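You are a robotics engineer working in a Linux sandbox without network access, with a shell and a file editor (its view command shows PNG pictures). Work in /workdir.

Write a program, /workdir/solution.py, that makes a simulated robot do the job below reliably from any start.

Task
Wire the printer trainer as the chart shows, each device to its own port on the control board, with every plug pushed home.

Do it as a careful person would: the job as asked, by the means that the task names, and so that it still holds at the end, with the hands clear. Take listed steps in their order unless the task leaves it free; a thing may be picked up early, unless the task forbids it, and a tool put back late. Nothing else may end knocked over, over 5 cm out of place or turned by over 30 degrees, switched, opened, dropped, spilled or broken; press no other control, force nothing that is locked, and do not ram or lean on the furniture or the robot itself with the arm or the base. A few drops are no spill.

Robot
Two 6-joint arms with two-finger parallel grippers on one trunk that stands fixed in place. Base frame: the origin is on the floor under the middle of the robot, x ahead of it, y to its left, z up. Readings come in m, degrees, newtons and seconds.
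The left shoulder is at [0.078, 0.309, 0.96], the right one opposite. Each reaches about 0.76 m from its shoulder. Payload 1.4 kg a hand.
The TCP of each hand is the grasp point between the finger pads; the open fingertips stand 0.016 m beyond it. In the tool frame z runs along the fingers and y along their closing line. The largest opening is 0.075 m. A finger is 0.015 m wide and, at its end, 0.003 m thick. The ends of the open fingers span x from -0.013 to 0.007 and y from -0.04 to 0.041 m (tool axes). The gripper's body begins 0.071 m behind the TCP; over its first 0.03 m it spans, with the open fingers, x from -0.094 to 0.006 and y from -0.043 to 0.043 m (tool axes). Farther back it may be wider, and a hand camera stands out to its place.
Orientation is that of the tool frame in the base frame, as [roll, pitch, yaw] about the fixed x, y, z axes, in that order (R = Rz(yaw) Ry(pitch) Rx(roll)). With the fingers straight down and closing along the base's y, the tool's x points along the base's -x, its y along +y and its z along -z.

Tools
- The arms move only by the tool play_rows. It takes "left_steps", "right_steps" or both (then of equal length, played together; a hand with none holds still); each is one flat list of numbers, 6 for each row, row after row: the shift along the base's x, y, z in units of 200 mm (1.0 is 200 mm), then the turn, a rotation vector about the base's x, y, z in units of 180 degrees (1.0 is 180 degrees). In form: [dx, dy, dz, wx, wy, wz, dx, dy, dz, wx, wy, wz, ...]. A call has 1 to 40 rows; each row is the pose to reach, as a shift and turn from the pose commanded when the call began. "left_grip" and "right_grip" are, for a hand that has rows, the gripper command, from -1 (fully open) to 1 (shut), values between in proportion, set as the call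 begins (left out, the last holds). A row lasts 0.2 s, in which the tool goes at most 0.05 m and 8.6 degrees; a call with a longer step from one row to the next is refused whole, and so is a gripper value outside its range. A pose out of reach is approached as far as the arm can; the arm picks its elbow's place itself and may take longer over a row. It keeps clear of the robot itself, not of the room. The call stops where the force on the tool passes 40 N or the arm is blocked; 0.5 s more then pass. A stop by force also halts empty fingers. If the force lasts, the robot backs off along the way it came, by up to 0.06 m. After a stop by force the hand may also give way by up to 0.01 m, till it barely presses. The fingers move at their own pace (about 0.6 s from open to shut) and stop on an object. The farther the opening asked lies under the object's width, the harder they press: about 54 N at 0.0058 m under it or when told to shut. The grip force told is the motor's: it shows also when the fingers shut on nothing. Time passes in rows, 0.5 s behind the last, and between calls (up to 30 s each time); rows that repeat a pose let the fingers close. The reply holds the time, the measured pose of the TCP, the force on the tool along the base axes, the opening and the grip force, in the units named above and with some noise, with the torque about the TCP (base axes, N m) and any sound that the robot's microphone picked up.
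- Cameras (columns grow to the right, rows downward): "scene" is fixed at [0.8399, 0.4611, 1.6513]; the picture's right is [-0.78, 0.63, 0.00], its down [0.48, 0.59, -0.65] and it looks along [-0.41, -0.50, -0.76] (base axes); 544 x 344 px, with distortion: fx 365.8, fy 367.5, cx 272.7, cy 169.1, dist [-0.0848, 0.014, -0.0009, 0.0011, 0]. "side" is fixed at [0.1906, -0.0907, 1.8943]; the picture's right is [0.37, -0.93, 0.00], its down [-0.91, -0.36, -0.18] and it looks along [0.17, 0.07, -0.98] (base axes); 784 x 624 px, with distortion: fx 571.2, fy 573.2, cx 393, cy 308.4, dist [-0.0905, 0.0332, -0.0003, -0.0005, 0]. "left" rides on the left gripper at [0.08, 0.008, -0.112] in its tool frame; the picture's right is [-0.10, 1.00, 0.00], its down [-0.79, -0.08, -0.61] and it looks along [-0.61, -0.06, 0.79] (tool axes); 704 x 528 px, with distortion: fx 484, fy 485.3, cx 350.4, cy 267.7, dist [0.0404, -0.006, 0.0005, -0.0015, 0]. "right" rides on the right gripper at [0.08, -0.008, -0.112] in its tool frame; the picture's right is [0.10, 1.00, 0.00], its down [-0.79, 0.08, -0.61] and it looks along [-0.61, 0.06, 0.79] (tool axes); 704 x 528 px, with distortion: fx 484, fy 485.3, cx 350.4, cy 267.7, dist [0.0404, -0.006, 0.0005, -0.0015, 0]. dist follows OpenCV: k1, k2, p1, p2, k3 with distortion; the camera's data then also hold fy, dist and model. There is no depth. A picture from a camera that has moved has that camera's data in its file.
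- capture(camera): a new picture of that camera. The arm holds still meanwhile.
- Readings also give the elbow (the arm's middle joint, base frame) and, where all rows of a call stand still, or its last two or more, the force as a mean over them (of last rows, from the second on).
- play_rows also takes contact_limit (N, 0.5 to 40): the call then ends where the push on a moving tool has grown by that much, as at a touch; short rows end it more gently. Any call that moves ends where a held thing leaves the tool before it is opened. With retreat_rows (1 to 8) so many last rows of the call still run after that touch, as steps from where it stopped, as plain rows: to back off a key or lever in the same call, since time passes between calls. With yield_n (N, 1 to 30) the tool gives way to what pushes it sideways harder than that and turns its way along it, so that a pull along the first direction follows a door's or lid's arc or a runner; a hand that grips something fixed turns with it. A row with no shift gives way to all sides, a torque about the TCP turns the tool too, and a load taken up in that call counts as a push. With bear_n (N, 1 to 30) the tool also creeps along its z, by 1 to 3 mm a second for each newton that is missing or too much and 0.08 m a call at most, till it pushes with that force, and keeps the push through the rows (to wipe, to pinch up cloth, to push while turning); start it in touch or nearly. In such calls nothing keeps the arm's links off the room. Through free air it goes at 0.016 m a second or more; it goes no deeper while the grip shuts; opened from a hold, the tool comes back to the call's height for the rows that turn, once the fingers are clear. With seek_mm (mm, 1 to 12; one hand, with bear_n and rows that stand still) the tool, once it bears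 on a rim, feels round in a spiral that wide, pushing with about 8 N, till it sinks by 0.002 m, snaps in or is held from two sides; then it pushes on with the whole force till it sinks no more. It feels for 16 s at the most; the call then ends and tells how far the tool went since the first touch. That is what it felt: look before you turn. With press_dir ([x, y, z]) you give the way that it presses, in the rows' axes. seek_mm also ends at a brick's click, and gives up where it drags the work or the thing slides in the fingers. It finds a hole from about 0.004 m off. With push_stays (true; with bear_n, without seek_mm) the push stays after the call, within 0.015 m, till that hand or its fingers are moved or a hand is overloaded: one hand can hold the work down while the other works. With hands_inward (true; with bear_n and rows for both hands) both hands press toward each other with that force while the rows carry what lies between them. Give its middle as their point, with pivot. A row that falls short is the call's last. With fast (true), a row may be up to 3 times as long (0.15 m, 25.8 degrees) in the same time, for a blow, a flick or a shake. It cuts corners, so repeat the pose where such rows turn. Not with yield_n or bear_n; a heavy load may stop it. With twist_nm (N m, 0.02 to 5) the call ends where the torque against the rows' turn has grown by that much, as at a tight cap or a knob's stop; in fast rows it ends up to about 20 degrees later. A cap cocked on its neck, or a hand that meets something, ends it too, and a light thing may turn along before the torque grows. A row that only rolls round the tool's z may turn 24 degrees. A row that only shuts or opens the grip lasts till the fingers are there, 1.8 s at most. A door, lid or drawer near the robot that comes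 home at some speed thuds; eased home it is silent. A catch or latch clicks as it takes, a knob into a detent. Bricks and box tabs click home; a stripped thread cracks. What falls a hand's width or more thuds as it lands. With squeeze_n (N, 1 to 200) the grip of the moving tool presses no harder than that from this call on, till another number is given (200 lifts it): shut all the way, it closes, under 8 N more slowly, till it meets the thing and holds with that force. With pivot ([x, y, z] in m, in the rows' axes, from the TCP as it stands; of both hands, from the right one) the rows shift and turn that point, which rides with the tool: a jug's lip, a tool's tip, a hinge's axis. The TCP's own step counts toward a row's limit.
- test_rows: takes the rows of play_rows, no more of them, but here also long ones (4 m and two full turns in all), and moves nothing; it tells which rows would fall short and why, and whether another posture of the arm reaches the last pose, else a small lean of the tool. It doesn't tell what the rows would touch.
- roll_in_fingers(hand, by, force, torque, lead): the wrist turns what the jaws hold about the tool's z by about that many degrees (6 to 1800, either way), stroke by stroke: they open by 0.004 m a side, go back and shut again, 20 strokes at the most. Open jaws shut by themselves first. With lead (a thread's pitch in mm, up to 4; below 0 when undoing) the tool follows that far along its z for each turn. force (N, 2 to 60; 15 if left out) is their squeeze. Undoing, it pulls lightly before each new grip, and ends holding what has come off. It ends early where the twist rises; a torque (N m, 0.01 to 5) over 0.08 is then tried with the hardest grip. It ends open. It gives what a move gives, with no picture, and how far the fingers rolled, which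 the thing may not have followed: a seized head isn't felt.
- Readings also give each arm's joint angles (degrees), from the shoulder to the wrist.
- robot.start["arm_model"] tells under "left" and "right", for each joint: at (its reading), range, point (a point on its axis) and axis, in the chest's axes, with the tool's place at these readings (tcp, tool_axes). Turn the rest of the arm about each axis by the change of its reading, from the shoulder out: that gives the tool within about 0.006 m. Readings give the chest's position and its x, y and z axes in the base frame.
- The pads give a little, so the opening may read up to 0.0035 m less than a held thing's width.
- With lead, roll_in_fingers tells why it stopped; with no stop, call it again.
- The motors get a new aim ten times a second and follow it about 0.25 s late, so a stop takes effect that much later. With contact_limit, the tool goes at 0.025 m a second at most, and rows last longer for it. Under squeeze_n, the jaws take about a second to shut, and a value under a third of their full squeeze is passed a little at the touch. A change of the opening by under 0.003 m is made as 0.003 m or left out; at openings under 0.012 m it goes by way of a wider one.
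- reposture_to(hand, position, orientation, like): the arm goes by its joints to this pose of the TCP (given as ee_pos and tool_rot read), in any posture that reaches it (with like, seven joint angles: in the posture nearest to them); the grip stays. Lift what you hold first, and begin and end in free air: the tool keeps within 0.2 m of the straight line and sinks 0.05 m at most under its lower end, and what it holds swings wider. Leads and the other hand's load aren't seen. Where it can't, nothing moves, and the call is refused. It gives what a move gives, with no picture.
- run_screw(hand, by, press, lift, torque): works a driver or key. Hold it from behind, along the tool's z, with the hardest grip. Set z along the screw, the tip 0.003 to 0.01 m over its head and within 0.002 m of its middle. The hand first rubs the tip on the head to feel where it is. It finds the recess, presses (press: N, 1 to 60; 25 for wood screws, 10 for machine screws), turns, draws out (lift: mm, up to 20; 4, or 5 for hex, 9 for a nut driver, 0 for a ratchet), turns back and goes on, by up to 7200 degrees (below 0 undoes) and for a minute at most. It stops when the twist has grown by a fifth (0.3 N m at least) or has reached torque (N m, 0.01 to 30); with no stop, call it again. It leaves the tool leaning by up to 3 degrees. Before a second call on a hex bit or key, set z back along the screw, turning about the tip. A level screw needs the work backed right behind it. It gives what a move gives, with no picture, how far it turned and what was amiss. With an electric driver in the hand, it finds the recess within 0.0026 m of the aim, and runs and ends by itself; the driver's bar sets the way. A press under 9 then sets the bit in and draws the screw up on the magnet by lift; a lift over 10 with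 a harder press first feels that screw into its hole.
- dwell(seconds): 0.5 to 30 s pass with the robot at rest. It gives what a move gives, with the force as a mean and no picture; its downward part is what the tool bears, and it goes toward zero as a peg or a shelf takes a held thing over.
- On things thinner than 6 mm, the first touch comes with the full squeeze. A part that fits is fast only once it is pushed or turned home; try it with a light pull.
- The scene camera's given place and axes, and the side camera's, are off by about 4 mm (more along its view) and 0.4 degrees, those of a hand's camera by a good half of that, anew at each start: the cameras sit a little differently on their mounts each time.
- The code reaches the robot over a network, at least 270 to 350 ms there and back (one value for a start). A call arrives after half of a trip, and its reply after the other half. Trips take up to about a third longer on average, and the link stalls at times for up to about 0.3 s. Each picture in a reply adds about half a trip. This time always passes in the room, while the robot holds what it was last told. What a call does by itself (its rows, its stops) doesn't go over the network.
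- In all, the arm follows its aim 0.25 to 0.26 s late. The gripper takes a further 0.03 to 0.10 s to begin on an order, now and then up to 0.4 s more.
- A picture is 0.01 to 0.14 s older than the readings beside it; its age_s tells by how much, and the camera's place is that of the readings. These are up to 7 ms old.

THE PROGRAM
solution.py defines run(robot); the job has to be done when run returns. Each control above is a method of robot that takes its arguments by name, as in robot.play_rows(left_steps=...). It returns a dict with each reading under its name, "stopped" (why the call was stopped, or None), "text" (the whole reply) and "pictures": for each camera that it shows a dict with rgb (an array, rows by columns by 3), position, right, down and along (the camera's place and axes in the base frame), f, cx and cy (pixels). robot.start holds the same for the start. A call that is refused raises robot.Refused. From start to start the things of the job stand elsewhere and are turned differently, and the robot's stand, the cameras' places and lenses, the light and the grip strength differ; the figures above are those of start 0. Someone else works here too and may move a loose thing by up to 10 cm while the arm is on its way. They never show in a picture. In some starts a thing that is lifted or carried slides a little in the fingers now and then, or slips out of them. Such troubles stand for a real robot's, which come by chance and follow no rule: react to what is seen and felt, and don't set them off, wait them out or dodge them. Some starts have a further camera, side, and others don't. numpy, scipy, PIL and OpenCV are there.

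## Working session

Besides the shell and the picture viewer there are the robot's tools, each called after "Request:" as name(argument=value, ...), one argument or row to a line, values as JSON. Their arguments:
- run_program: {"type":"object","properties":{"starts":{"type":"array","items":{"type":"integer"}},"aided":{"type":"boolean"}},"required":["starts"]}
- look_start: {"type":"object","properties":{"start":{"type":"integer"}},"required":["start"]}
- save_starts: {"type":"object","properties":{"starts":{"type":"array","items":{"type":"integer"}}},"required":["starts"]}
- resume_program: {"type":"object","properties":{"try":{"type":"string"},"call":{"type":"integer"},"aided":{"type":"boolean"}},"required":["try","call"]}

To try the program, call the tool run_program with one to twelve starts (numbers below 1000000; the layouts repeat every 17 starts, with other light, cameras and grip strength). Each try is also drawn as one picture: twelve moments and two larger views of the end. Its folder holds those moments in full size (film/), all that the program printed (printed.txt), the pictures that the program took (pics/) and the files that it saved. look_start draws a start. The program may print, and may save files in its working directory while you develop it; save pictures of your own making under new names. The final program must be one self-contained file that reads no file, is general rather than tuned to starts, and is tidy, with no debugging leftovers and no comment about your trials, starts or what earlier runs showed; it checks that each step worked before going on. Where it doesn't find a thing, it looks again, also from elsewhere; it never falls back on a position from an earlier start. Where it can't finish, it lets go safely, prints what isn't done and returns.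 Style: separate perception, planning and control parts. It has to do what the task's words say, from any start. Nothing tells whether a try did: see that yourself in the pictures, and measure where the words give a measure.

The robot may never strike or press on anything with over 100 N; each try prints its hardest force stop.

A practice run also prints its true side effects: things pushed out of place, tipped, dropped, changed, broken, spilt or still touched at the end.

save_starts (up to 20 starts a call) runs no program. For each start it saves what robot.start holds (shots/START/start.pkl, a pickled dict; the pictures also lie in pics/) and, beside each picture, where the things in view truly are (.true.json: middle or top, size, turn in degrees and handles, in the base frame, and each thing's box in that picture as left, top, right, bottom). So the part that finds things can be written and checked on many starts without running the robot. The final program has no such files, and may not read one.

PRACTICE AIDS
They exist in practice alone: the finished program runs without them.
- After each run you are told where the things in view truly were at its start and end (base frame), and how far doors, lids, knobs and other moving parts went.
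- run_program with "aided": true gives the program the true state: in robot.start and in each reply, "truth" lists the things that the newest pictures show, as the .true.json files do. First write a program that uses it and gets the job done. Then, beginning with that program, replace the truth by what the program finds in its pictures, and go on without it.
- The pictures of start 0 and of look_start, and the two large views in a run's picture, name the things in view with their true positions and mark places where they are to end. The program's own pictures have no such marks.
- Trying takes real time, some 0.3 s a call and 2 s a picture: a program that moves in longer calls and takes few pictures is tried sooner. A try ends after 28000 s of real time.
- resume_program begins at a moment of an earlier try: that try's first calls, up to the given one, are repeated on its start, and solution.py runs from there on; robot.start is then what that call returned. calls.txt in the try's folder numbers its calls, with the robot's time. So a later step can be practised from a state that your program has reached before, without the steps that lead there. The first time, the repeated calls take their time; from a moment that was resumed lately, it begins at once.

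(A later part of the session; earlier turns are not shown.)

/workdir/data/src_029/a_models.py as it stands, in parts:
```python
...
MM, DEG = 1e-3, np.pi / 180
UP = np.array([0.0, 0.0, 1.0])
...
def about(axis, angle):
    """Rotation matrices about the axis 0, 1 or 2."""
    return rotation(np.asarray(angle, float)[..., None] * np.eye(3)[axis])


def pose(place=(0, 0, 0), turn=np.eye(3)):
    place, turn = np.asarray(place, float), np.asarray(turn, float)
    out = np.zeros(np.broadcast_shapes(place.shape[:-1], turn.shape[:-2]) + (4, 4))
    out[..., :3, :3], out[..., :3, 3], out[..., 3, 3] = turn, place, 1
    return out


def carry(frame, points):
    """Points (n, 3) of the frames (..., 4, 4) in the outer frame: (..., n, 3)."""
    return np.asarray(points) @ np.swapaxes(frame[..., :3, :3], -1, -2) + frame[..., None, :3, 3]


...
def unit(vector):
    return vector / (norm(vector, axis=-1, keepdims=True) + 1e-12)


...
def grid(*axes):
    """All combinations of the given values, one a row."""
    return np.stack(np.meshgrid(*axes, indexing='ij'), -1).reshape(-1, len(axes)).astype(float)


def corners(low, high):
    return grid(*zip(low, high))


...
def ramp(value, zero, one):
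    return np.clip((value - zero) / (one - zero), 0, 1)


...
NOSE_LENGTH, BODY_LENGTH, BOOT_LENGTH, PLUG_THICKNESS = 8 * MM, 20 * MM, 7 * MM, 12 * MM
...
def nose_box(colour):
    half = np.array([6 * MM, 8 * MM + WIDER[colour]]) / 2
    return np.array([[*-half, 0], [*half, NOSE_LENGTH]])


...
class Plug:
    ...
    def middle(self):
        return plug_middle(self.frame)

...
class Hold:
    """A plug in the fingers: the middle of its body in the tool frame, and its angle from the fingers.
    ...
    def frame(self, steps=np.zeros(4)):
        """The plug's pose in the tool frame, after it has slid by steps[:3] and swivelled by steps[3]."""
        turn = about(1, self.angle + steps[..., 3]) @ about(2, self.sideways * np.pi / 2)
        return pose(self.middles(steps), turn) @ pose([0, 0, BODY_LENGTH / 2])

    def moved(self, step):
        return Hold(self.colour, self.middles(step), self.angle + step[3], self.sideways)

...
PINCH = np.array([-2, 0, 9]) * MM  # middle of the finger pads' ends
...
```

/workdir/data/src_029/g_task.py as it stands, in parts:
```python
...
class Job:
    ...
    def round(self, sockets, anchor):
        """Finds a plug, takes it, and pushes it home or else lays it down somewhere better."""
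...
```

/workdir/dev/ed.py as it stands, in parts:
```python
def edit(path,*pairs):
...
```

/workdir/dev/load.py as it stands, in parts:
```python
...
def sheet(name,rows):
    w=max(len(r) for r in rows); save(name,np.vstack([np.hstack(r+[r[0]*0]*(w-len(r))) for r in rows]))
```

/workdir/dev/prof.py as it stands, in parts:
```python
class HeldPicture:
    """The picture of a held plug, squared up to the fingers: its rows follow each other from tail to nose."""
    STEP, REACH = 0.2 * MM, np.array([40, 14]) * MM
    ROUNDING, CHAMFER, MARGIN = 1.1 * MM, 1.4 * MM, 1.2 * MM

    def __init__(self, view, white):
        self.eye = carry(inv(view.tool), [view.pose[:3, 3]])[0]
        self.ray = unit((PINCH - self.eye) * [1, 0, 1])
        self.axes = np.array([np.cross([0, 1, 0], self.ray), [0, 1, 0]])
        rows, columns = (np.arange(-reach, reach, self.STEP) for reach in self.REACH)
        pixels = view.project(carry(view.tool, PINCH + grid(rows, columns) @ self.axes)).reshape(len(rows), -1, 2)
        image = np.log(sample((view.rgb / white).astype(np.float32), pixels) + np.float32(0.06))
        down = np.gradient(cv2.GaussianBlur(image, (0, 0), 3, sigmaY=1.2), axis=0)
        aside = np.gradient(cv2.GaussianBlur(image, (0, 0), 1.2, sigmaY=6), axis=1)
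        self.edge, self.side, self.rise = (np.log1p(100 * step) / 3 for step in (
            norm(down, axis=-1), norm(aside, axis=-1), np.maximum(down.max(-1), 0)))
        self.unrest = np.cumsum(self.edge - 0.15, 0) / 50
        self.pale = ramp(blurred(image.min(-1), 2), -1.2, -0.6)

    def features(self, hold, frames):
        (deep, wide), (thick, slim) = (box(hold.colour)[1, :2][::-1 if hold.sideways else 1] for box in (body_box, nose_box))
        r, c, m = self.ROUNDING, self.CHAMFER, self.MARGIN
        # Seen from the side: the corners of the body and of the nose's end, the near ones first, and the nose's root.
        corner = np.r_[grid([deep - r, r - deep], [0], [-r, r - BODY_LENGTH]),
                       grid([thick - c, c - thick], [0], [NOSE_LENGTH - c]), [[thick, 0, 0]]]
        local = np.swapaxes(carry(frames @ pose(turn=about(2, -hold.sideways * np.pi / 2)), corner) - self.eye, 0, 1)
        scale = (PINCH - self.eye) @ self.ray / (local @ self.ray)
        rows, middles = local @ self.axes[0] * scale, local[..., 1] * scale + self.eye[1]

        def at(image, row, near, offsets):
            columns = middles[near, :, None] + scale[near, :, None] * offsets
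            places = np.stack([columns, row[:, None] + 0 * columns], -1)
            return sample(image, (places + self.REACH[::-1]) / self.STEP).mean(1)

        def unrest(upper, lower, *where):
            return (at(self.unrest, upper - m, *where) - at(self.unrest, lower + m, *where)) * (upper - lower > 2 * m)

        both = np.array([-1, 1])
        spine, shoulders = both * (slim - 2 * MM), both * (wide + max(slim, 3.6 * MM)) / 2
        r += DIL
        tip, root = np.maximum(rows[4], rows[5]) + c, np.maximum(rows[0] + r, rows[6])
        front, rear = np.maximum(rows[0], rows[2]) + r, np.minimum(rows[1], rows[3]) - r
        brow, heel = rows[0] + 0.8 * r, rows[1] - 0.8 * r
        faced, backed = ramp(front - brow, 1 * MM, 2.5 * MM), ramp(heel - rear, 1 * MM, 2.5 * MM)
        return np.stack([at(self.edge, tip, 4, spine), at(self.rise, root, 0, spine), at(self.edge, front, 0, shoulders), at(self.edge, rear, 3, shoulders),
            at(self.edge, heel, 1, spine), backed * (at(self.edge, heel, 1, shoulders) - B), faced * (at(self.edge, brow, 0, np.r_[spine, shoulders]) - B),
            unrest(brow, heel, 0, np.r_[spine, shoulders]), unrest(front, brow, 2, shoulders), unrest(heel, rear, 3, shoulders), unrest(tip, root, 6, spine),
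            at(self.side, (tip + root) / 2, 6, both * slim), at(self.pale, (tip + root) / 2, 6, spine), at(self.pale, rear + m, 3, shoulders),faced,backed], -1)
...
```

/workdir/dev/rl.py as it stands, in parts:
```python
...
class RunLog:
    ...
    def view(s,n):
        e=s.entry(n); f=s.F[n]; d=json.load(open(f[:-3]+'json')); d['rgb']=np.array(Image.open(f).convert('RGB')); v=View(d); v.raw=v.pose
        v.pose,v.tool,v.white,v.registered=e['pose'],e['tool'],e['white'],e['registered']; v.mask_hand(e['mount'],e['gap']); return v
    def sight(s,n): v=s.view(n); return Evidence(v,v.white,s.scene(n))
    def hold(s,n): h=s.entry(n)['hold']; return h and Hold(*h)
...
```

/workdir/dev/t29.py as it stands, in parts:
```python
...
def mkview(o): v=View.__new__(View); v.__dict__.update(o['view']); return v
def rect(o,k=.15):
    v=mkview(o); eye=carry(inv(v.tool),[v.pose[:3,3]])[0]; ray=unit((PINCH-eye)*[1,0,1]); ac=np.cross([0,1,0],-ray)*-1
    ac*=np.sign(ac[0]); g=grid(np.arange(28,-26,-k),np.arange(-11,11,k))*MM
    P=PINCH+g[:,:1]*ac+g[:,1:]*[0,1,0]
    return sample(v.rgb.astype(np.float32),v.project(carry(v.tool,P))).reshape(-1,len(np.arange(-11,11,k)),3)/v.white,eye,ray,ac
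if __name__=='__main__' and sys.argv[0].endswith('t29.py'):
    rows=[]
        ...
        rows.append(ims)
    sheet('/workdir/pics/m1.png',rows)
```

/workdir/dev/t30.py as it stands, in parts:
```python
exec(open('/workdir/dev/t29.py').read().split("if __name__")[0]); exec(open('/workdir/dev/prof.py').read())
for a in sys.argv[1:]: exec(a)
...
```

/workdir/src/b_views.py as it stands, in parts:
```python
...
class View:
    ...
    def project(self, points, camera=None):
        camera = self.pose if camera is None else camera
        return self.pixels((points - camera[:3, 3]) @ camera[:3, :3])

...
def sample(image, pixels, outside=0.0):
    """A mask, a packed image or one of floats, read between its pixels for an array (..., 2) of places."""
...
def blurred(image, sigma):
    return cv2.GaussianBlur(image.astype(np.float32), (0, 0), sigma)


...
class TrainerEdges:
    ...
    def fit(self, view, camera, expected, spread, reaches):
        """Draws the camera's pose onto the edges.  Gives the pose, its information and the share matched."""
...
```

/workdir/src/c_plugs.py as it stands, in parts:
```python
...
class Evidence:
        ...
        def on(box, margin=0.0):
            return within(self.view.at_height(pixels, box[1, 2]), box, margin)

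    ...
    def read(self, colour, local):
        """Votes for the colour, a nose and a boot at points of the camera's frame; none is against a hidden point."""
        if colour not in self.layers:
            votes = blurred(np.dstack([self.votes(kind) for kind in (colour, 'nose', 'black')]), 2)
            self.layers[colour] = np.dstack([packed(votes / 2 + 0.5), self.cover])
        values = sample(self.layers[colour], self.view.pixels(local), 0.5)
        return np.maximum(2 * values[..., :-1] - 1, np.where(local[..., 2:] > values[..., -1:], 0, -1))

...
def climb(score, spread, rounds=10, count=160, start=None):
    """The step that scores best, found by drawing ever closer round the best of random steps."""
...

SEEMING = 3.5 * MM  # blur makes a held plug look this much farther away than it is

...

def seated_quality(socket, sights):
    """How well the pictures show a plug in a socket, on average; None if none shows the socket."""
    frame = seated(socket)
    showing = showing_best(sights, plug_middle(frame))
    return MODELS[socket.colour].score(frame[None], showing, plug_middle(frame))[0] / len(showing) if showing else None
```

```bash
cd /workdir; cp -r src data/src_030; cat > /tmp/e1.py <<'EOF'
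exec(open('/workdir/dev/ed.py').read())
edit('src/c_plugs.py',('SEEMING = 3.5','def seated_quality'),'''class HeldPicture:
    """The picture of a held plug, squared up to the fingers: its rows follow each other from tail to nose."""
    STEP, REACH = 0.2 * MM, np.array([40, 14]) * MM
    ROUNDING, CHAMFER, MARGIN = 1.1 * MM, 1.4 * MM, 1.2 * MM

    def __init__(self, view, white):
        self.eye = carry(inv(view.tool), [view.pose[:3, 3]])[0]
        self.ray = unit((PINCH - self.eye) * [1, 0, 1])
        self.axes = np.array([np.cross([0, 1, 0], self.ray), [0, 1, 0]])
        rows, columns = (np.arange(-reach, reach, self.STEP) for reach in self.REACH)
        pixels = view.project(carry(view.tool, PINCH + grid(rows, columns) @ self.axes)).reshape(len(rows), -1, 2)
        image = np.log(sample((view.rgb / white).astype(np.float32), pixels) + np.float32(0.06))
        down = np.gradient(cv2.GaussianBlur(image, (0, 0), 3, sigmaY=1.2), axis=0)
        aside = np.gradient(cv2.GaussianBlur(image, (0, 0), 1.2, sigmaY=6), axis=1)
        self.edge, self.side, self.rise = (np.log1p(100 * step) / 3 for step in (
            norm(down, axis=-1), norm(aside, axis=-1), np.maximum(down.max(-1), 0)))
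        self.unrest = np.cumsum(self.edge - 0.15, 0) / 50
        self.pale = ramp(blurred(image.min(-1), 2), -1.2, -0.6)

    def score(self, hold, frames):
        """Log likelihood of the plug's poses in the tool frame: edges where it has them, even faces between."""
        halves = [box(hold.colour)[1, :2][::-1 if hold.sideways else 1] for box in (body_box, nose_box)]
        (deep, wide), (thick, slim) = halves
        r, c, m = self.ROUNDING, self.CHAMFER, self.MARGIN
        # Seen from the side: the corners of the body and of the nose's end, the near ones first, and the nose's root.
        profile = np.r_[grid([deep - r, r - deep], [0], [-r, r - BODY_LENGTH]),
                        grid([thick - c, c - thick], [0], [NOSE_LENGTH - c]), [[thick, 0, 0]]]
        local = np.swapaxes(carry(frames @ pose(turn=about(2, -hold.sideways * np.pi / 2)), profile) - self.eye, 0, 1)
        scale = (PINCH - self.eye) @ self.ray / (local @ self.ray)
        rows, middles = local @ self.axes[0] * scale, local[..., 1] * scale + self.eye[1]

        def at(image, row, corner, offsets):
            columns = middles[corner, :, None] + scale[corner, :, None] * offsets
            places = np.stack([columns, row[:, None] + 0 * columns], -1)
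            return sample(image, (places + self.REACH[::-1]) / self.STEP).mean(1)

        def unrest(upper, lower, *where):
            return (at(self.unrest, upper - m, *where) - at(self.unrest, lower + m, *where)) * (upper - lower > 2 * m)

        both, rim = np.array([-1, 1]), 0.8 * MM
        spine, shoulders = both * (slim - 2 * MM), both * (wide + max(slim, 3.6 * MM)) / 2
        tip, root = np.maximum(rows[4], rows[5]) + c, np.maximum(rows[0] + rim, rows[6])
        front, rear = np.maximum(rows[0], rows[2]) + rim, np.minimum(rows[1], rows[3]) - rim
        brow, heel = rows[0] + 0.8 * rim, rows[1] - 0.8 * rim
        edges = (6 * at(self.edge, tip, 4, spine) + 10 * at(self.rise, root, 0, spine)
                 + 8 * at(self.edge, front, 0, shoulders) + 6 * at(self.edge, rear, 3, shoulders)
                 + 5.5 * at(self.edge, heel, 1, spine) + 4 * at(self.side, (tip + root) / 2, 6, both * slim)
                 + 7.5 * ramp(heel - rear, 1 * MM, 2.5 * MM) * (at(self.edge, heel, 1, shoulders) - 0.74)
                 + 8 * ramp(front - brow, 1 * MM, 2.5 * MM) * (at(self.edge, brow, 0, np.r_[spine, shoulders]) - 0.33))
        uneven = (4.7 * unrest(brow, heel, 0, np.r_[spine, shoulders]) + 4.3 * unrest(front, brow, 2, shoulders)
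                  + 13 * unrest(heel, rear, 3, shoulders) + 7.4 * unrest(tip, root, 6, spine))
        return edges - uneven + 2 * at(self.pale, (tip + root) / 2, 6, spine) - 10.5 * at(self.pale, rear + m, 3, shoulders)


def fit_hold(hold, sight, floor=None):
    """How a plug sits in the fingers, given how it last did; also the quality of the fit.

    A picture tells little of its distance, which is gauged by the height of a floor that the nose stands on.
    The hold stays gauged unless the plug has slid.
    """
    picture, tool = HeldPicture(sight.view, sight.white), sight.view.tool
    nose = corners(*nose_box(hold.colour))

    def steps(changes):
        """Steps for changes across the picture, aside and in angle; also how far they go along the line of sight."""
        flat, depth = np.c_[changes[:, :2] @ picture.axes, changes[:, 2]], np.zeros(len(changes))
        if floor is not None:
            lowest = carry(tool @ hold.frame(flat), nose)[..., 2].min(1)
            depth = (floor - SINKING - lowest) / (tool[2, :3] @ picture.ray)
        middles = hold.middles(flat) - picture.eye
        flat[:, :3] += middles * (depth / (middles @ picture.ray))[:, None]
        return flat, depth

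    def score(changes):
        moves, depth = steps(changes)
        stayed, slid = (-0.5 * ((changes / spread) ** 2).sum(1) for spread in HOLD_SPREADS)
        prior = np.logaddexp(stayed + (STAYING if hold.gauged else 0), slid) - 0.5 * (depth / (7 * MM)) ** 2
        return picture.score(hold, hold.frame(moves)) + prior

    seeds = grid(np.arange(-16, 16.1, 0.4) * MM, np.array([-1, 0, 1]) * MM - hold.middle[1], np.arange(-9, 115, 3) * DEG - hold.angle)
    scores, fits = score(seeds), []
    for _ in range(4):
        start = seeds[scores.argmax()]
        fits.append(climb(score, [0.4 * MM, 0.5 * MM, 2 * DEG], 5, 80, start))
        scores[abs(seeds[:, 2] - start[2]) < 8 * DEG] = -99
    found = hold.moved(steps(max(fits, key=lambda fit: fit[1])[0][None])[0][0])
    found.gauged = floor is not None or hold.gauged and norm(found.tip() - hold.tip()) < 3 * MM
    return found, picture.score(found, found.frame()[None])[0]


SINKING, STAYING = 1 * MM, 3
HOLD_SPREADS = np.array([[1.5 * MM, 0.7 * MM, 3 * DEG], [5 * MM, 1.5 * MM, 20 * DEG]])


''')
EOF
python3 /tmp/e1.py
cat > dev/t31.py <<'EOF'
exec(open('/workdir/dev/t29.py').read().split("if __name__")[0])
for a in sys.argv[1:]: exec(a)
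from multiprocessing import Pool
from types import SimpleNamespace as NS
cv2.setNumThreads(1)
def job(o):
    v=mkview(o); h=Hold(*o['prior']); h.gauged=o['stack'][-1:]==['insert']
    t=time.process_time(); f,q=fit_hold(h,NS(view=v,white=v.white),o['floor'])
    return f,q,time.process_time()-t
C=[o for o in O if o['true'][2] and -5*DEG<o['true'][1]<108*DEG and o['reg']]
R=Pool(2).map(job,C)
T=[Hold('black',o['true'][0],o['true'][1],o['prior'][3]) for o in C]
kind=np.array(['gauge' if o['floor'] is not None else o['stack'][-1] for o in C]); th=np.array([t.angle for t in T])/DEG
q=np.array([r[1] for r in R]); print('cpu',np.mean([r[2] for r in R]))
for tag,H in (('prior',[Hold(*o['prior']) for o in C]),('old',[Hold('black',o['old'][0],o['old'][1]) for o in C]),('new',[r[0] for r in R])):
    e=np.array([(h.angle-t.angle)/DEG for h,t in zip(H,T)]); d=np.array([o['view']['tool'][:3,:3]@(h.tip()-t.tip()) for o,h,t in zip(C,H,T)])*1e3
    w=np.array([[unit(o['view']['tool'][:3,0]*[1,1,0]),unit(o['view']['tool'][:3,1]*[1,1,0]),UP] for o in C]); d=(w@d[...,None])[...,0]
    for k in sorted(set(kind)):
        for lo,hi in ((-9,42),(42,120)):
            m=(kind==k)&(th>lo)&(th<=hi)
            if m.sum()>3: print('%-6s%-7s %3d n%3d ang med %5.1f p90 %4.1f bad %2d | tip med %s p90 %s'%(tag,k,lo,m.sum(),np.median(e[m]),np.percentile(abs(e[m]),90),(abs(e[m])>12).sum(),np.median(d[m],0).round(1),np.percentile(abs(d[m]),90,axis=0).round(1)))
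bad=abs(e)>12; print('q ok',np.percentile(q[~bad],[0,1,5,25,50,90]).round(1),'bad',np.sort(q[bad]).round())
ims=[]
for i in np.flatnonzero(bad)[:39]:
    o=C[i]; im=rect(o,.2)[0]; im=(255*np.clip(im*.9,0,1)**.5).astype(np.uint8).copy()
    cv2.putText(im,'t%.0f e%.0f p%.0f'%(th[i],R[i][0].angle/DEG,o['prior'][2]/DEG),(2,12),0,.42,(255,0,0),1); cv2.putText(im,'%s %d'%(o['name'],o['n']),(2,265),0,.4,(255,255,0),1); cv2.putText(im,'%s %.0f'%(kind[i],q[i]),(2,250),0,.4,(255,255,0),1); ims.append(im)
sheet('/workdir/pics/m1.png',[ims[i:i+13] for i in range(0,len(ims),13)])
EOF
time python3 dev/t31.py
```

```text
cpu 0.048474411615384586
prior gauge    -9 n 58 ang med  -8.4 p90 15.2 bad 18 | tip med [-2.9  0.1 -2.7] p90 [7.3 1.  6. ]
prior gauge    42 n 74 ang med -37.6 p90 69.0 bad 71 | tip med [-14.3   0.5  -9.5] p90 [23.9  2.3 21.2]
prior insert   -9 n 79 ang med  -1.7 p90  4.6 bad  1 | tip med [-1.1 -0.1 -0.7] p90 [3.2 0.6 2.9]
prior insert   42 n 18 ang med -34.0 p90 39.4 bad 18 | tip med [-13.8   2.   -4.7] p90 [18.   3.2  9. ]
prior pivot    -9 n 21 ang med   0.9 p90  6.0 bad  0 | tip med [-0.5  0.2 -1. ] p90 [4.1 0.8 2.8]
prior pivot    42 n152 ang med  -3.8 p90 16.7 bad 26 | tip med [-1.8  0.2 -0.7] p90 [10.3  0.9  6.1]
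prior round    -9 n 22 ang med  -1.7 p90  3.7 bad  0 | tip med [-0.4  0.4  0.5] p90 [1.5 0.9 1.2]
prior round    42 n 23 ang med -36.8 p90 54.4 bad 23 | tip med [-11.3  -1.3 -12.8] p90 [20.3  5.  19.6]
prior take     42 n 97 ang med  -1.9 p90  7.7 bad  7 | tip med [-0.7  0.2 -0.6] p90 [5.6 1.6 3.4]
old   gauge    -9 n 58 ang med  -0.9 p90  4.7 bad  0 | tip med [-1.1  0.1 -0.2] p90 [2.  0.8 0.8]
old   gauge    42 n 74 ang med -15.8 p90 45.1 bad 42 | tip med [-6.8  0.4 -1.5] p90 [14.7  1.5 15.1]
old   insert   -9 n 79 ang med  -1.5 p90  4.3 bad  0 | tip med [-1.  -0.2 -0.8] p90 [2.8 0.7 2.4]
old   insert   42 n 18 ang med -33.8 p90 43.7 bad 18 | tip med [-13.7   2.2  -5.4] p90 [20.   3.3  8.8]
old   pivot    -9 n 21 ang med  -1.7 p90  4.1 bad  0 | tip med [-0.7  0.2  0.2] p90 [1.6 0.9 1. ]
old   pivot    42 n152 ang med  -4.3 p90 17.1 bad 27 | tip med [-1.8  0.2 -0.7] p90 [10.2  0.9  5. ]
old   round    -9 n 22 ang med  -2.4 p90  3.7 bad  0 | tip med [-0.5  0.3  0.3] p90 [1.4 0.8 1.7]
old   round    42 n 23 ang med -36.8 p90 54.6 bad 23 | tip med [-11.3  -1.2 -12. ] p90 [20.5  4.9 19.6]
old   take     42 n 97 ang med  -2.6 p90  8.9 bad  3 | tip med [-0.3  0.2 -1. ] p90 [2.4 1.8 3.6]
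new   gauge    -9 n 58 ang med  -1.5 p90  5.1 bad  0 | tip med [-1.1  0.1 -0.2] p90 [2.  0.7 0.8]
new   gauge    42 n 74 ang med  -4.5 p90 29.4 bad 20 | tip med [-1.7  0.4 -0.4] p90 [11.   1.3 15.9]
new   insert   -9 n 79 ang med  -0.6 p90  4.3 bad  1 | tip med [-1.  -0.2 -0.7] p90 [2.7 0.6 2.4]
new   insert   42 n 18 ang med  -3.6 p90 20.6 bad  6 | tip med [-1.6  0.3 -1.1] p90 [9.8 1.5 5.3]
new   pivot    -9 n 21 ang med  -1.0 p90  2.7 bad  1 | tip med [-1.1 -0.  -1. ] p90 [1.9 0.5 2.6]
new   pivot    42 n152 ang med  -0.3 p90  6.0 bad  7 | tip med [-0.2  0.1  0.8] p90 [6.1 0.9 2.7]
new   round    -9 n 22 ang med  -1.0 p90  1.8 bad  0 | tip med [0.  0.2 0.7] p90 [0.8 0.5 1.1]
new   round    42 n 23 ang med  -1.0 p90 33.0 bad  3 | tip med [-4.8  0.  -6.5] p90 [10.9  3.9 11.7]
new   take     42 n 97 ang med  -0.2 p90  5.6 bad  2 | tip med [-0.2  0.1  0.2] p90 [3.3 1.8 4. ]
q ok [26.1 29.  36.9 42.1 44.6 47.9] bad [27. 29. 31. 32. 33. 34. 35. 35. 35. 36. 36. 36. 36. 36. 36. 36. 37. 37. 37. 37. 37. 38. 38. 38. 38. 39. 39. 39. 39. 40. 40. 40. 41. 41. 41. 42. 43. 43. 46. 47.]
real	0m14.273s
user	0m27.328s
sys	0m0.194s
```

View /workdir/pics/m1.png

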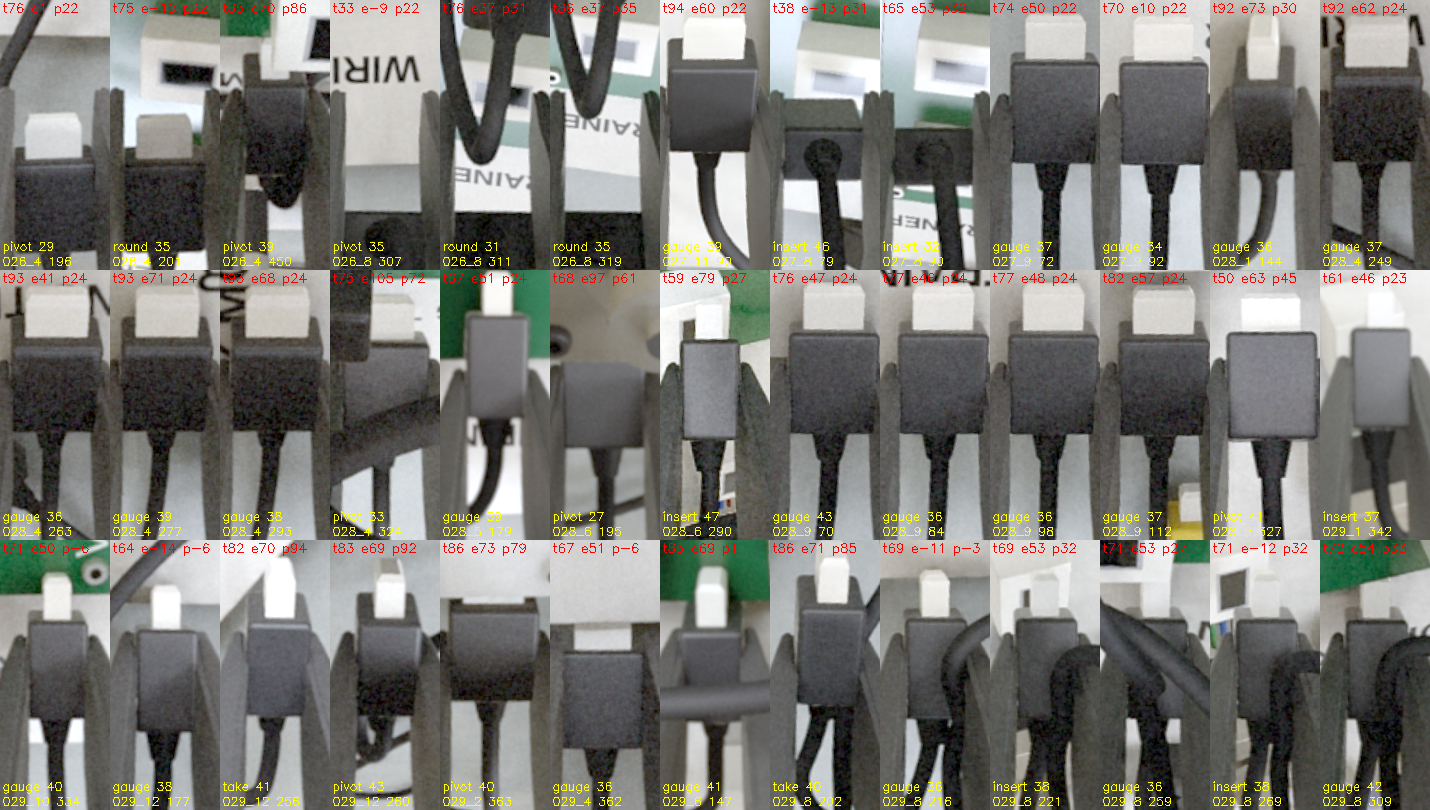

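```bash
cd /workdir; for d in runs/029_start*; do grep -h '!!' $d/out.txt | sed 's/.*!! //' ; done | sort | uniq -c | sort -rn; for d in runs/029_start*; do grep -B3 'cannot get' $d/out.txt | grep -v Trying | cut -c1-170 | sed "s|^|${d##*start} |"; done | head -60
```

```text
      9 press the left arm was stopped
      7 pivot this hand cannot get the plug to its socket
      6 press the right arm was stopped
      4 travel the right arm was stopped
      4 take the fingers did not close on the plug
      4 lower the right arm was stopped
      4 insert this hand cannot get the plug to its socket
      3 approach the plug has turned away
      2 shove the right arm was stopped
      2 round no loose black plug was found
      2 round a plug has come out
      2 refind the plug is not where it was seen
      2 insert the plug is tipped too far to be seen well
      2 gauge the plug is too deep in the fingers
      2 approach the right arm was stopped
      1 pivot a pose is out of reach
      1 lower the left arm was stopped
      1 jaws the right arm was stopped
      1 insert there is no bare spot to gauge the plug on
1  228  566.1      inspect -> hold [ 3.2 -0.2 12.1] 88.6 G q0.73 tip [-84.7 226.8  34.6] gap 16.0 [err [ 0.7 -2.4 -0.6] yaw -155.0 tilt 77]
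1  228  566.1    take -> gap 16.0
1  228  566.1    pivot 
1  228  566.1    !! pivot this hand cannot get the plug to its socket
1 --
1  230  576.4        shove -> 0.0 off [ 1.8 -1.2  2.2] [20.  1.  0.] F [0.4 0.2 2.4]
1  230  576.4      sink -> 11 False
1  233  580.9    lay_down -> black [-170.   41.    5.] [-160.    0.   -0.] q0.00/ [err [ 6.5  1.1 -5.1] yaw -63.0 tilt 73] 
10   60  175.9      inspect -> hold [-6.8  0.2  7.1] 71.9 q0.40 tip [-75.6 209.6  39.1] gap 16.0 [err [1.2 0.1 3.6] yaw -156.0 tilt 90]
10   60  175.9    take -> gap 16.0
10   60  175.9    pivot 
10   60  175.9    !! pivot this hand cannot get the plug to its socket
10 --
10   62  183.5        shove -> 0.0 off [ 0.2  1.2 10.6] [122.  20.   0.] F [ 0.5  6.3 12.3]
10   62  183.5      sink -> 11 True
10   65  188.1    lay_down -> black [-34. 172.  21.] [-58.  -2.   0.] q0.00/ [err [-0.7  1.6  3.1] yaw -141.0 tilt 91] 
10 --
10  174  441.0        look -> right [-105.  157.   32.] [89.  3. -2.]  share 0.75 step 0.8
10  175  442.7        inspect -> hold [-4.7  0.6  3.6] 31.2 G q0.35 tip [-104.9  151.    12.9] gap 16.0 [err [-0.2  1.2  7.7] yaw 180.0 tilt 79]
10  175  442.7      gauge -> hold [-4.7  0.6  3.6] 31.2 G
10  175  442.7    !! insert this hand cannot get the plug to its socket
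10 --
10  179  453.2        shove -> 0.0 off [ 0.4 -0.8 10.1] [99. 24.  0.] F [0.4 1.  4.6]
10  179  453.2      sink -> 11 True
10  182  457.8    lay_down -> black [-78. 184.  29.] [-81.  35.  -0.] q0.00/ [err [-2.   3.2 10.8] yaw -177.0 tilt 91] 
10 --
10  230  563.9        look -> right [-22.  91.  40.] [ 0.  2. -0.]  share 0.68 step 1.0
10  231  565.5        inspect -> hold [-13.    0.3  12. ] 33.0 G q0.67 tip [-19.5  91.1  12.7] gap 16.0 [err [0.9 0.2 0.4] yaw 91.0 tilt 36]
10  231  565.5      gauge -> hold [-13.    0.3  12. ] 33.0 G
10  231  565.5    !! insert this hand cannot get the plug to its socket
10 --
10  233  576.2        shove -> 0.0 off [ 0.1 -0.2  5. ] [100.  25.  -0.] F [0.1 0.  3.7]
10  233  576.2      sink -> 11 False
10  236  580.7    lay_down -> black [-113.  181.   24.] [-80.  32.   0.] q0.00/ [err [ -0.6 -15.2   0.9] yaw 166.0 tilt 59] 
11  249  595.0      inspect -> hold [ 5.1 -0.8 14.1] 72.4 q0.66 tip [ 36.8 226.   48.2] gap 15.9 [err [-0.8 -0.3 -0.4] yaw -39.0 tilt 83]
11  249  595.0    take -> gap 15.9
11  249  595.0    pivot 
11  249  595.0    !! pivot this hand cannot get the plug to its socket
11 --
11  251  605.0        shove -> 0.0 off [ 1.4 -1.1  2.9] [-40.  16.   0.] F [ 0.9 -0.5  2.1]
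11  251  605.0      sink -> 11 False
11  254  609.5    lay_down -> black [-107.  198.   20.] [140.   2.   0.] q0.00/ [no truth] 
11 --
11  278  673.3      inspect -> hold [ 1.4 -0.7 13.6] 74.6 G q0.63 tip [-92.2 237.4  42.9] gap 15.9 [err [-0.7 -1.  -1.1] yaw -9.0 tilt 80]
11  278  673.3    take -> gap 15.9
11  278  673.3    pivot 
11  278  673.3    !! pivot this hand cannot get the plug to its socket
11 --
11  280  682.5        shove -> 0.0 off [ 1.6 -1.8  1.3] [-21.  14.  -0.] F [ 0.1 -0.2  1.2]
11  280  682.5      sink -> 11 False
11  283  687.1    lay_down -> black [-129.  197.   19.] [159.   1.   0.] q0.00/ [err [ 15.  -16.9   8.6] yaw 13.0 tilt 85] 
4  363  845.1        inspect -> hold [-6.4 -0.4  7.9] 51.0 G q0.39 tip [ -98.4 -204.     1.5] gap 15.8 [err [-1.8  0.3  3.2] yaw 0.0 tilt 65]
4  363  845.1      gauge -> hold [-6.4 -0.4  7.9] 51.0 G
4  363  845.1    pivot 
4  363  845.1    !! pivot this hand cannot get the plug to its socket
4 --
4  365  852.6        shove -> 0.0 off [ 1.5 -0.9  2.2] [-100.   24.    1.] F [-0.9  0.1  4. ]
4  365  852.6      sink -> 11 False
4  368  857.1    lay_down -> black [ -91. -182.   21.] [80. 15. -1.] q0.00/ [err [-1.4  9.8  1.7] yaw 11.0 tilt 95] 
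5  355  884.7      inspect -> hold [ 3.5  0.4 12.7] 87.3 G q0.70 tip [-61.5 213.4  56.2] gap 15.9 [err [-0.4 -0.   1.5] yaw -21.0 tilt 83]
```

```bash
cd /workdir; python3 dev/sum.py 029 | cut -c1-200
```

```text
## 029_start0
 chk0
37 pX+ v2 R[-75 267 6] c7 t94 P STOP lay
68 pX+ v2 R[-188 170 6] c3 t72 P g22 e =pX
120 XM v4 R[-110 207 13] c6 t69s P g18 e =XM
172 pY+ v2 R[-88 224 7] c4 t95 P g30 e =pY
226 YM !round no loose black plug was found
254 YM v6 R[-16 100 30] c6 t19 g31 g51 P g40 P g33 e STOP =YM
340 pZ+ v2 R[-106 -233 7] c4 t73 P
Traceback (most recent call last):
if time.time()-T0>LIMIT: raise RuntimeError('time limit')
RuntimeError: time limit
Traceback (most recent call last):
if time.time()-T0>LIMIT: raise RuntimeError('time limit')
RuntimeError: time limit
Traceback (most recent call last):
if time.time()-T0>LIMIT: raise RuntimeError('time limit')
RuntimeError: time limit
370 958 end, cpu 151 real 1102 mem 325
## 029_start1
 chk0
36 pX+ v2 L[-31 233 6] c3 t74 P g28 e =pX
85 XM v3 L[3 95 27] c4 t26 P g36 P g21 e STOP =XM
151 pY+ v2 L[-190 193 7] c4 t74 P g16 e =pY
201 YM v6 L[-70 212 11] c11 t88 P !pivot this hand cannot get to its sock lay
233 YM v2 R[-175 40 10] c9 t69 P g46 P g59 P !pivot a pose is out of reach lay
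301 YM v4 R[-11 -110 22] c5 t96s P g22 E! g33 E! g44 P g44 P STOP
Traceback (most recent call last):
Traceback (most recent call last):
if time.time()-T0>LIMIT: raise RuntimeError('time limit')
RuntimeError: time limit
Traceback (most recent call last):
if time.time()-T0>LIMIT: raise RuntimeError('time limit')
RuntimeError: time limit
395 912 end, cpu 98 real 1101 mem 330
## 029_start2
 chk0
36 pX+ v2 R[-109 277 7] c3 t76 P g26 e e g28 sw e STOP =pY
141 YM v5 R[-154 197 12] c6 t61 STOP
160 YM v4 R[-155 197 13] c7 t81 STOP STOP
172 YM v2 R[-154 198 12] c8 t61 STOP
186 YM v3 R[-154 198 12] c8 t32 P g24 e e g23 sw e sw e STOP =YM
339 pX+ v2 R[-64 301 7] c4 t81 P g28 E! g24
Traceback (most recent call last):
if time.time()-T0>LIMIT: raise RuntimeError('time limit')
RuntimeError: time limit
Traceback (most recent call last):
if time.time()-T0>LIMIT: raise RuntimeError('time limit')
RuntimeError: time limit
404 874 end, cpu 97 real 1103 mem 312
## 029_start3
 chk0
38 pX+ v2 R[-136 251 6] c3 t77 P g46 P g29 E! g34 e STOP =pX
121 XM !round no loose black plug was found
149 XM v10 R[-25 342 7] c14 t-86 CABLE lay
186 XM v3 R[-65 252 7] c13 t-89 CABLE lay
208 XM v6 R[-96 58 32] c4 t83s P g48 P g41 P g36 P g27 lay
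292 XM
Traceback (most recent call last):
if time.time()-T0>LIMIT: raise RuntimeError('time limit')
RuntimeError: time limit
299 955 end, cpu 261 real 1101 mem 331
## 029_start4
 chk0
39 pX+ v2 R[-124 225 6] c2 t74 P g27 e e =pX
111 XM v7 R[-172 171 14] c4 t75 STOP
130 XM v2 R[-171 173 14] c5 t61 P g35 e e STOP =XM
206 pY+ v2 R[-93 291 7] c7 t83 P g34 e =pY
258 YM v4 R[4 212 12] c9 t73 !refind is not where it was seen
277 YM v2 R[-51 233 12] c6 t67s P g34 e STOP =YM
329 pZ+ v2 R[-79 -234 6] c4 t74 P g51 P !pivot this hand cannot get to its sock lay
368 pZ+ v2 R[-25 -236 6] c4 t72 P g24 e =pE
419 EXTRUDER v4 R[30 -191 28] c7 t78s
Traceback (most recent call last):
if time.time()-T0>LIMIT: raise RuntimeError('time limit')
RuntimeError: time limit
436 1015 end, cpu 118 real 1100 mem 326
## 029_start5
 chk0
36 pX+ v2 L[-77 233 7] c5 t64 P g43 P g43 P g-2 !insert is tipped too far to be seen we lay
116 pX+ v2 L[-25 189 20] c5 t98 P g34 e STOP e STOP g29 sw e STOP sw e STOP =pX
226 XM v3 R[-24 143 23] c9 t-69s lay
251 XM v2 R[-108 202 20] c8 t63s !take fingers did not close on plug
282 XM v3 R[-85 200 21] c9 t60 !take fingers did not close on plug
304 XM v5 L[-71 199 20] c9 t-86 STOP
327 XM v5 L[-70 198 22] c9 t87 P !pivot this hand cannot get to its sock lay
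360 XM v3 R[-111 184 22] c6 t70 P g35 !insert this hand cannot get to its soc lay
408 XM
Traceback (most recent call last):
if time.time()-T0>LIMIT: raise RuntimeError('time limit')
RuntimeError: time limit
412 1039 end, cpu 117 real 1100 mem 319
## 029_start6
 chk0
36 pX+ v2 R[-159 230 7] c4 t84 STOP STOP
42 pX+ STOP STOP
44 pX+ v2 L[-67 316 7] c4 t71 P g22 e =pX
96 XM v4 L[-20 213 12] c8 t80s P g72 P g30 E! g30 !insert this hand cannot get to its soc lay
170 XM v4 L[-105 209 13] c4 t71 P g26 e STOP e STOP g29 sw e STOP =XM
275 pY+ v2 L[-120 243 6] c5 t66 P g44 P g36 e STOP =pY
337 YM v5 L[-5 212 12] c14 t100 P !pivot this hand cannot get to its sock lay
367 YM v3 R[-80 173 24] c9 t94s POP@387
Traceback (most recent call last):
if time.time()-T0>LIMIT: raise RuntimeError('time limit')
RuntimeError: time limit
393 923 end, cpu 113 real 1102 mem 313
## 029_start8
 chk0
36 pX+ v2 R[-54 220 7] c2 t81 P g22 e =pX
87 XM v3 R[-79 217 16] c8 t19 !approach has turned away
97 XM v3 L[-32 239 10] c11 t76 CABLE !take fingers did not close on plug
116 XM v3 L[-36 216 10] c9 t-87 lay
142 XM v3 L[-87 164 24] c10 t85s lay
176 XM v5 R[-104 218 9] c8 t85s P g32 E! g26 e g31 sw e sw E! g31 sw e sw e
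Traceback (most recent call last):
if time.time()-T0>LIMIT: raise RuntimeError('time limit')
RuntimeError: time limit
Traceback (most recent call last):
if time.time()-T0>LIMIT: raise RuntimeError('time limit')
RuntimeError: time limit
360 876 end, cpu 96 real 1101 mem 320
## 029_start9
 chk0
36 pX+ v2 R[-120 269 6] c3 t74 P g24 e e =pX
109 XM v4 R[-168 208 13] c4 t68 STOP
126 XM v3 R[-168 208 13] c6 t75 STOP STOP
136 XM v3 R[-167 208 12] c6 t59 STOP
153 XM v3 R[-167 208 13] c7 t61 STOP
169 XM v3 R[-168 208 14] c7 t18 !insert there is no bare spot to gauge  lay
196 XM v4 R[-121 211 9] c8 t94 P g27 e =XM
251 pY+ v2 R[-45 295 7] c6 t92 P g26 e =pY
303 YM v4 R[-122 205 16] c8 t21 !approach has turned away
323 YM v4 R[-4 214 11] c13 t-81s lay
348 YM v2 R[7 134 34] c10 t-85s lay
371 YM STOP
373 YM POP@381 !round a plug has come out chk2
387 pY+ v2 R[-123 -219 6] c4 t74
Traceback (most recent call last):
if time.time()-T0>LIMIT: raise RuntimeError('time limit')
RuntimeError: time limit
392 993 end, cpu 161 real 1102 mem 331
## 029_start10
 STOP chk0
43 pX+ v2 R[-72 228 7] c3 t73 P !pivot this hand cannot get to its sock lay
65 pX+ v2 R[-33 171 18] c3 t71 P !gauge is too deep in fingers lay
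104 pX+ v2 R[-97 185 20] c2 t61 P !gauge is too deep in fingers lay
142 pX+ v2 R[-163 254 7] c5 t86 P g31 !insert this hand cannot get to its soc STOP lay
182 pX+ v2 R[-75 182 18] c3 t71 P g46 P g33 !insert this hand cannot get to its soc lay
236 pX+ v2 L[-137 210 7] c14 t87 CABLE !take fingers did not close on plug
249 pX+ v2 R[-112 198 24] c4 t41 P g24 e =pX
297 XM v4 R[-144 215 11] c7 t94s P g-4 !insert is tipped too far to be seen we lay
340 XM POP, THUD@369 !round a plug has come out
Traceback (most recent call last):
if time.time()-T0>LIMIT: raise RuntimeError('time limit')
RuntimeError: time limit
371 966 end, cpu 146 real 1105 mem 318
## 029_start11
 chk0
36 pX+ v2 R[-135 219 7] c3 t82 P g47 P g25 e e g26 sw e sw e g25 sw e =pE
214 EXTRUDER v9 L[19 213 11] c11 t75 P !pivot this hand cannot get to its sock lay
254 EXTRUDER v4 L[-96 221 10] c10 t72 P !pivot this hand cannot get to its sock lay
283 EXTRUDER v4 R[-143 214 9] c7 t74 P g34 e E! g37 sw
Traceback (most recent call last):
if time.time()-T0>LIMIT: raise RuntimeError('time limit')
RuntimeError: time limit
Traceback (most recent call last):
if time.time()-T0>LIMIT: raise RuntimeError('time limit')
RuntimeError: time limit
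378 894 end, cpu 138 real 1103 mem 323
## 029_start12
 chk0
36 pX+ v2 R[-115 234 6] c3 t72 P g44 P g25 e =pX
100 XM v5 R[-138 206 15] c9 t-59 !approach has turned away
114 XM v3 R[-146 165 16] c6 t17 !refind is not where it was seen
126 XM v4 R[-151 216 11] c6 t64s P g45 P g30 E! g30 P g68 P g47 lay
233 XM v4 R[-75 214 11] c7 t94s P g33 e e g32 sw e sw e g30 sw
Traceback (most recent call last):
if time.time()-T0>LIMIT: raise RuntimeError('time limit')
RuntimeError: time limit
Traceback (most recent call last):
if time.time()-T0>LIMIT: raise RuntimeError('time limit')
RuntimeError: time limit
363 849 end, cpu 116 real 1104 mem 306
```

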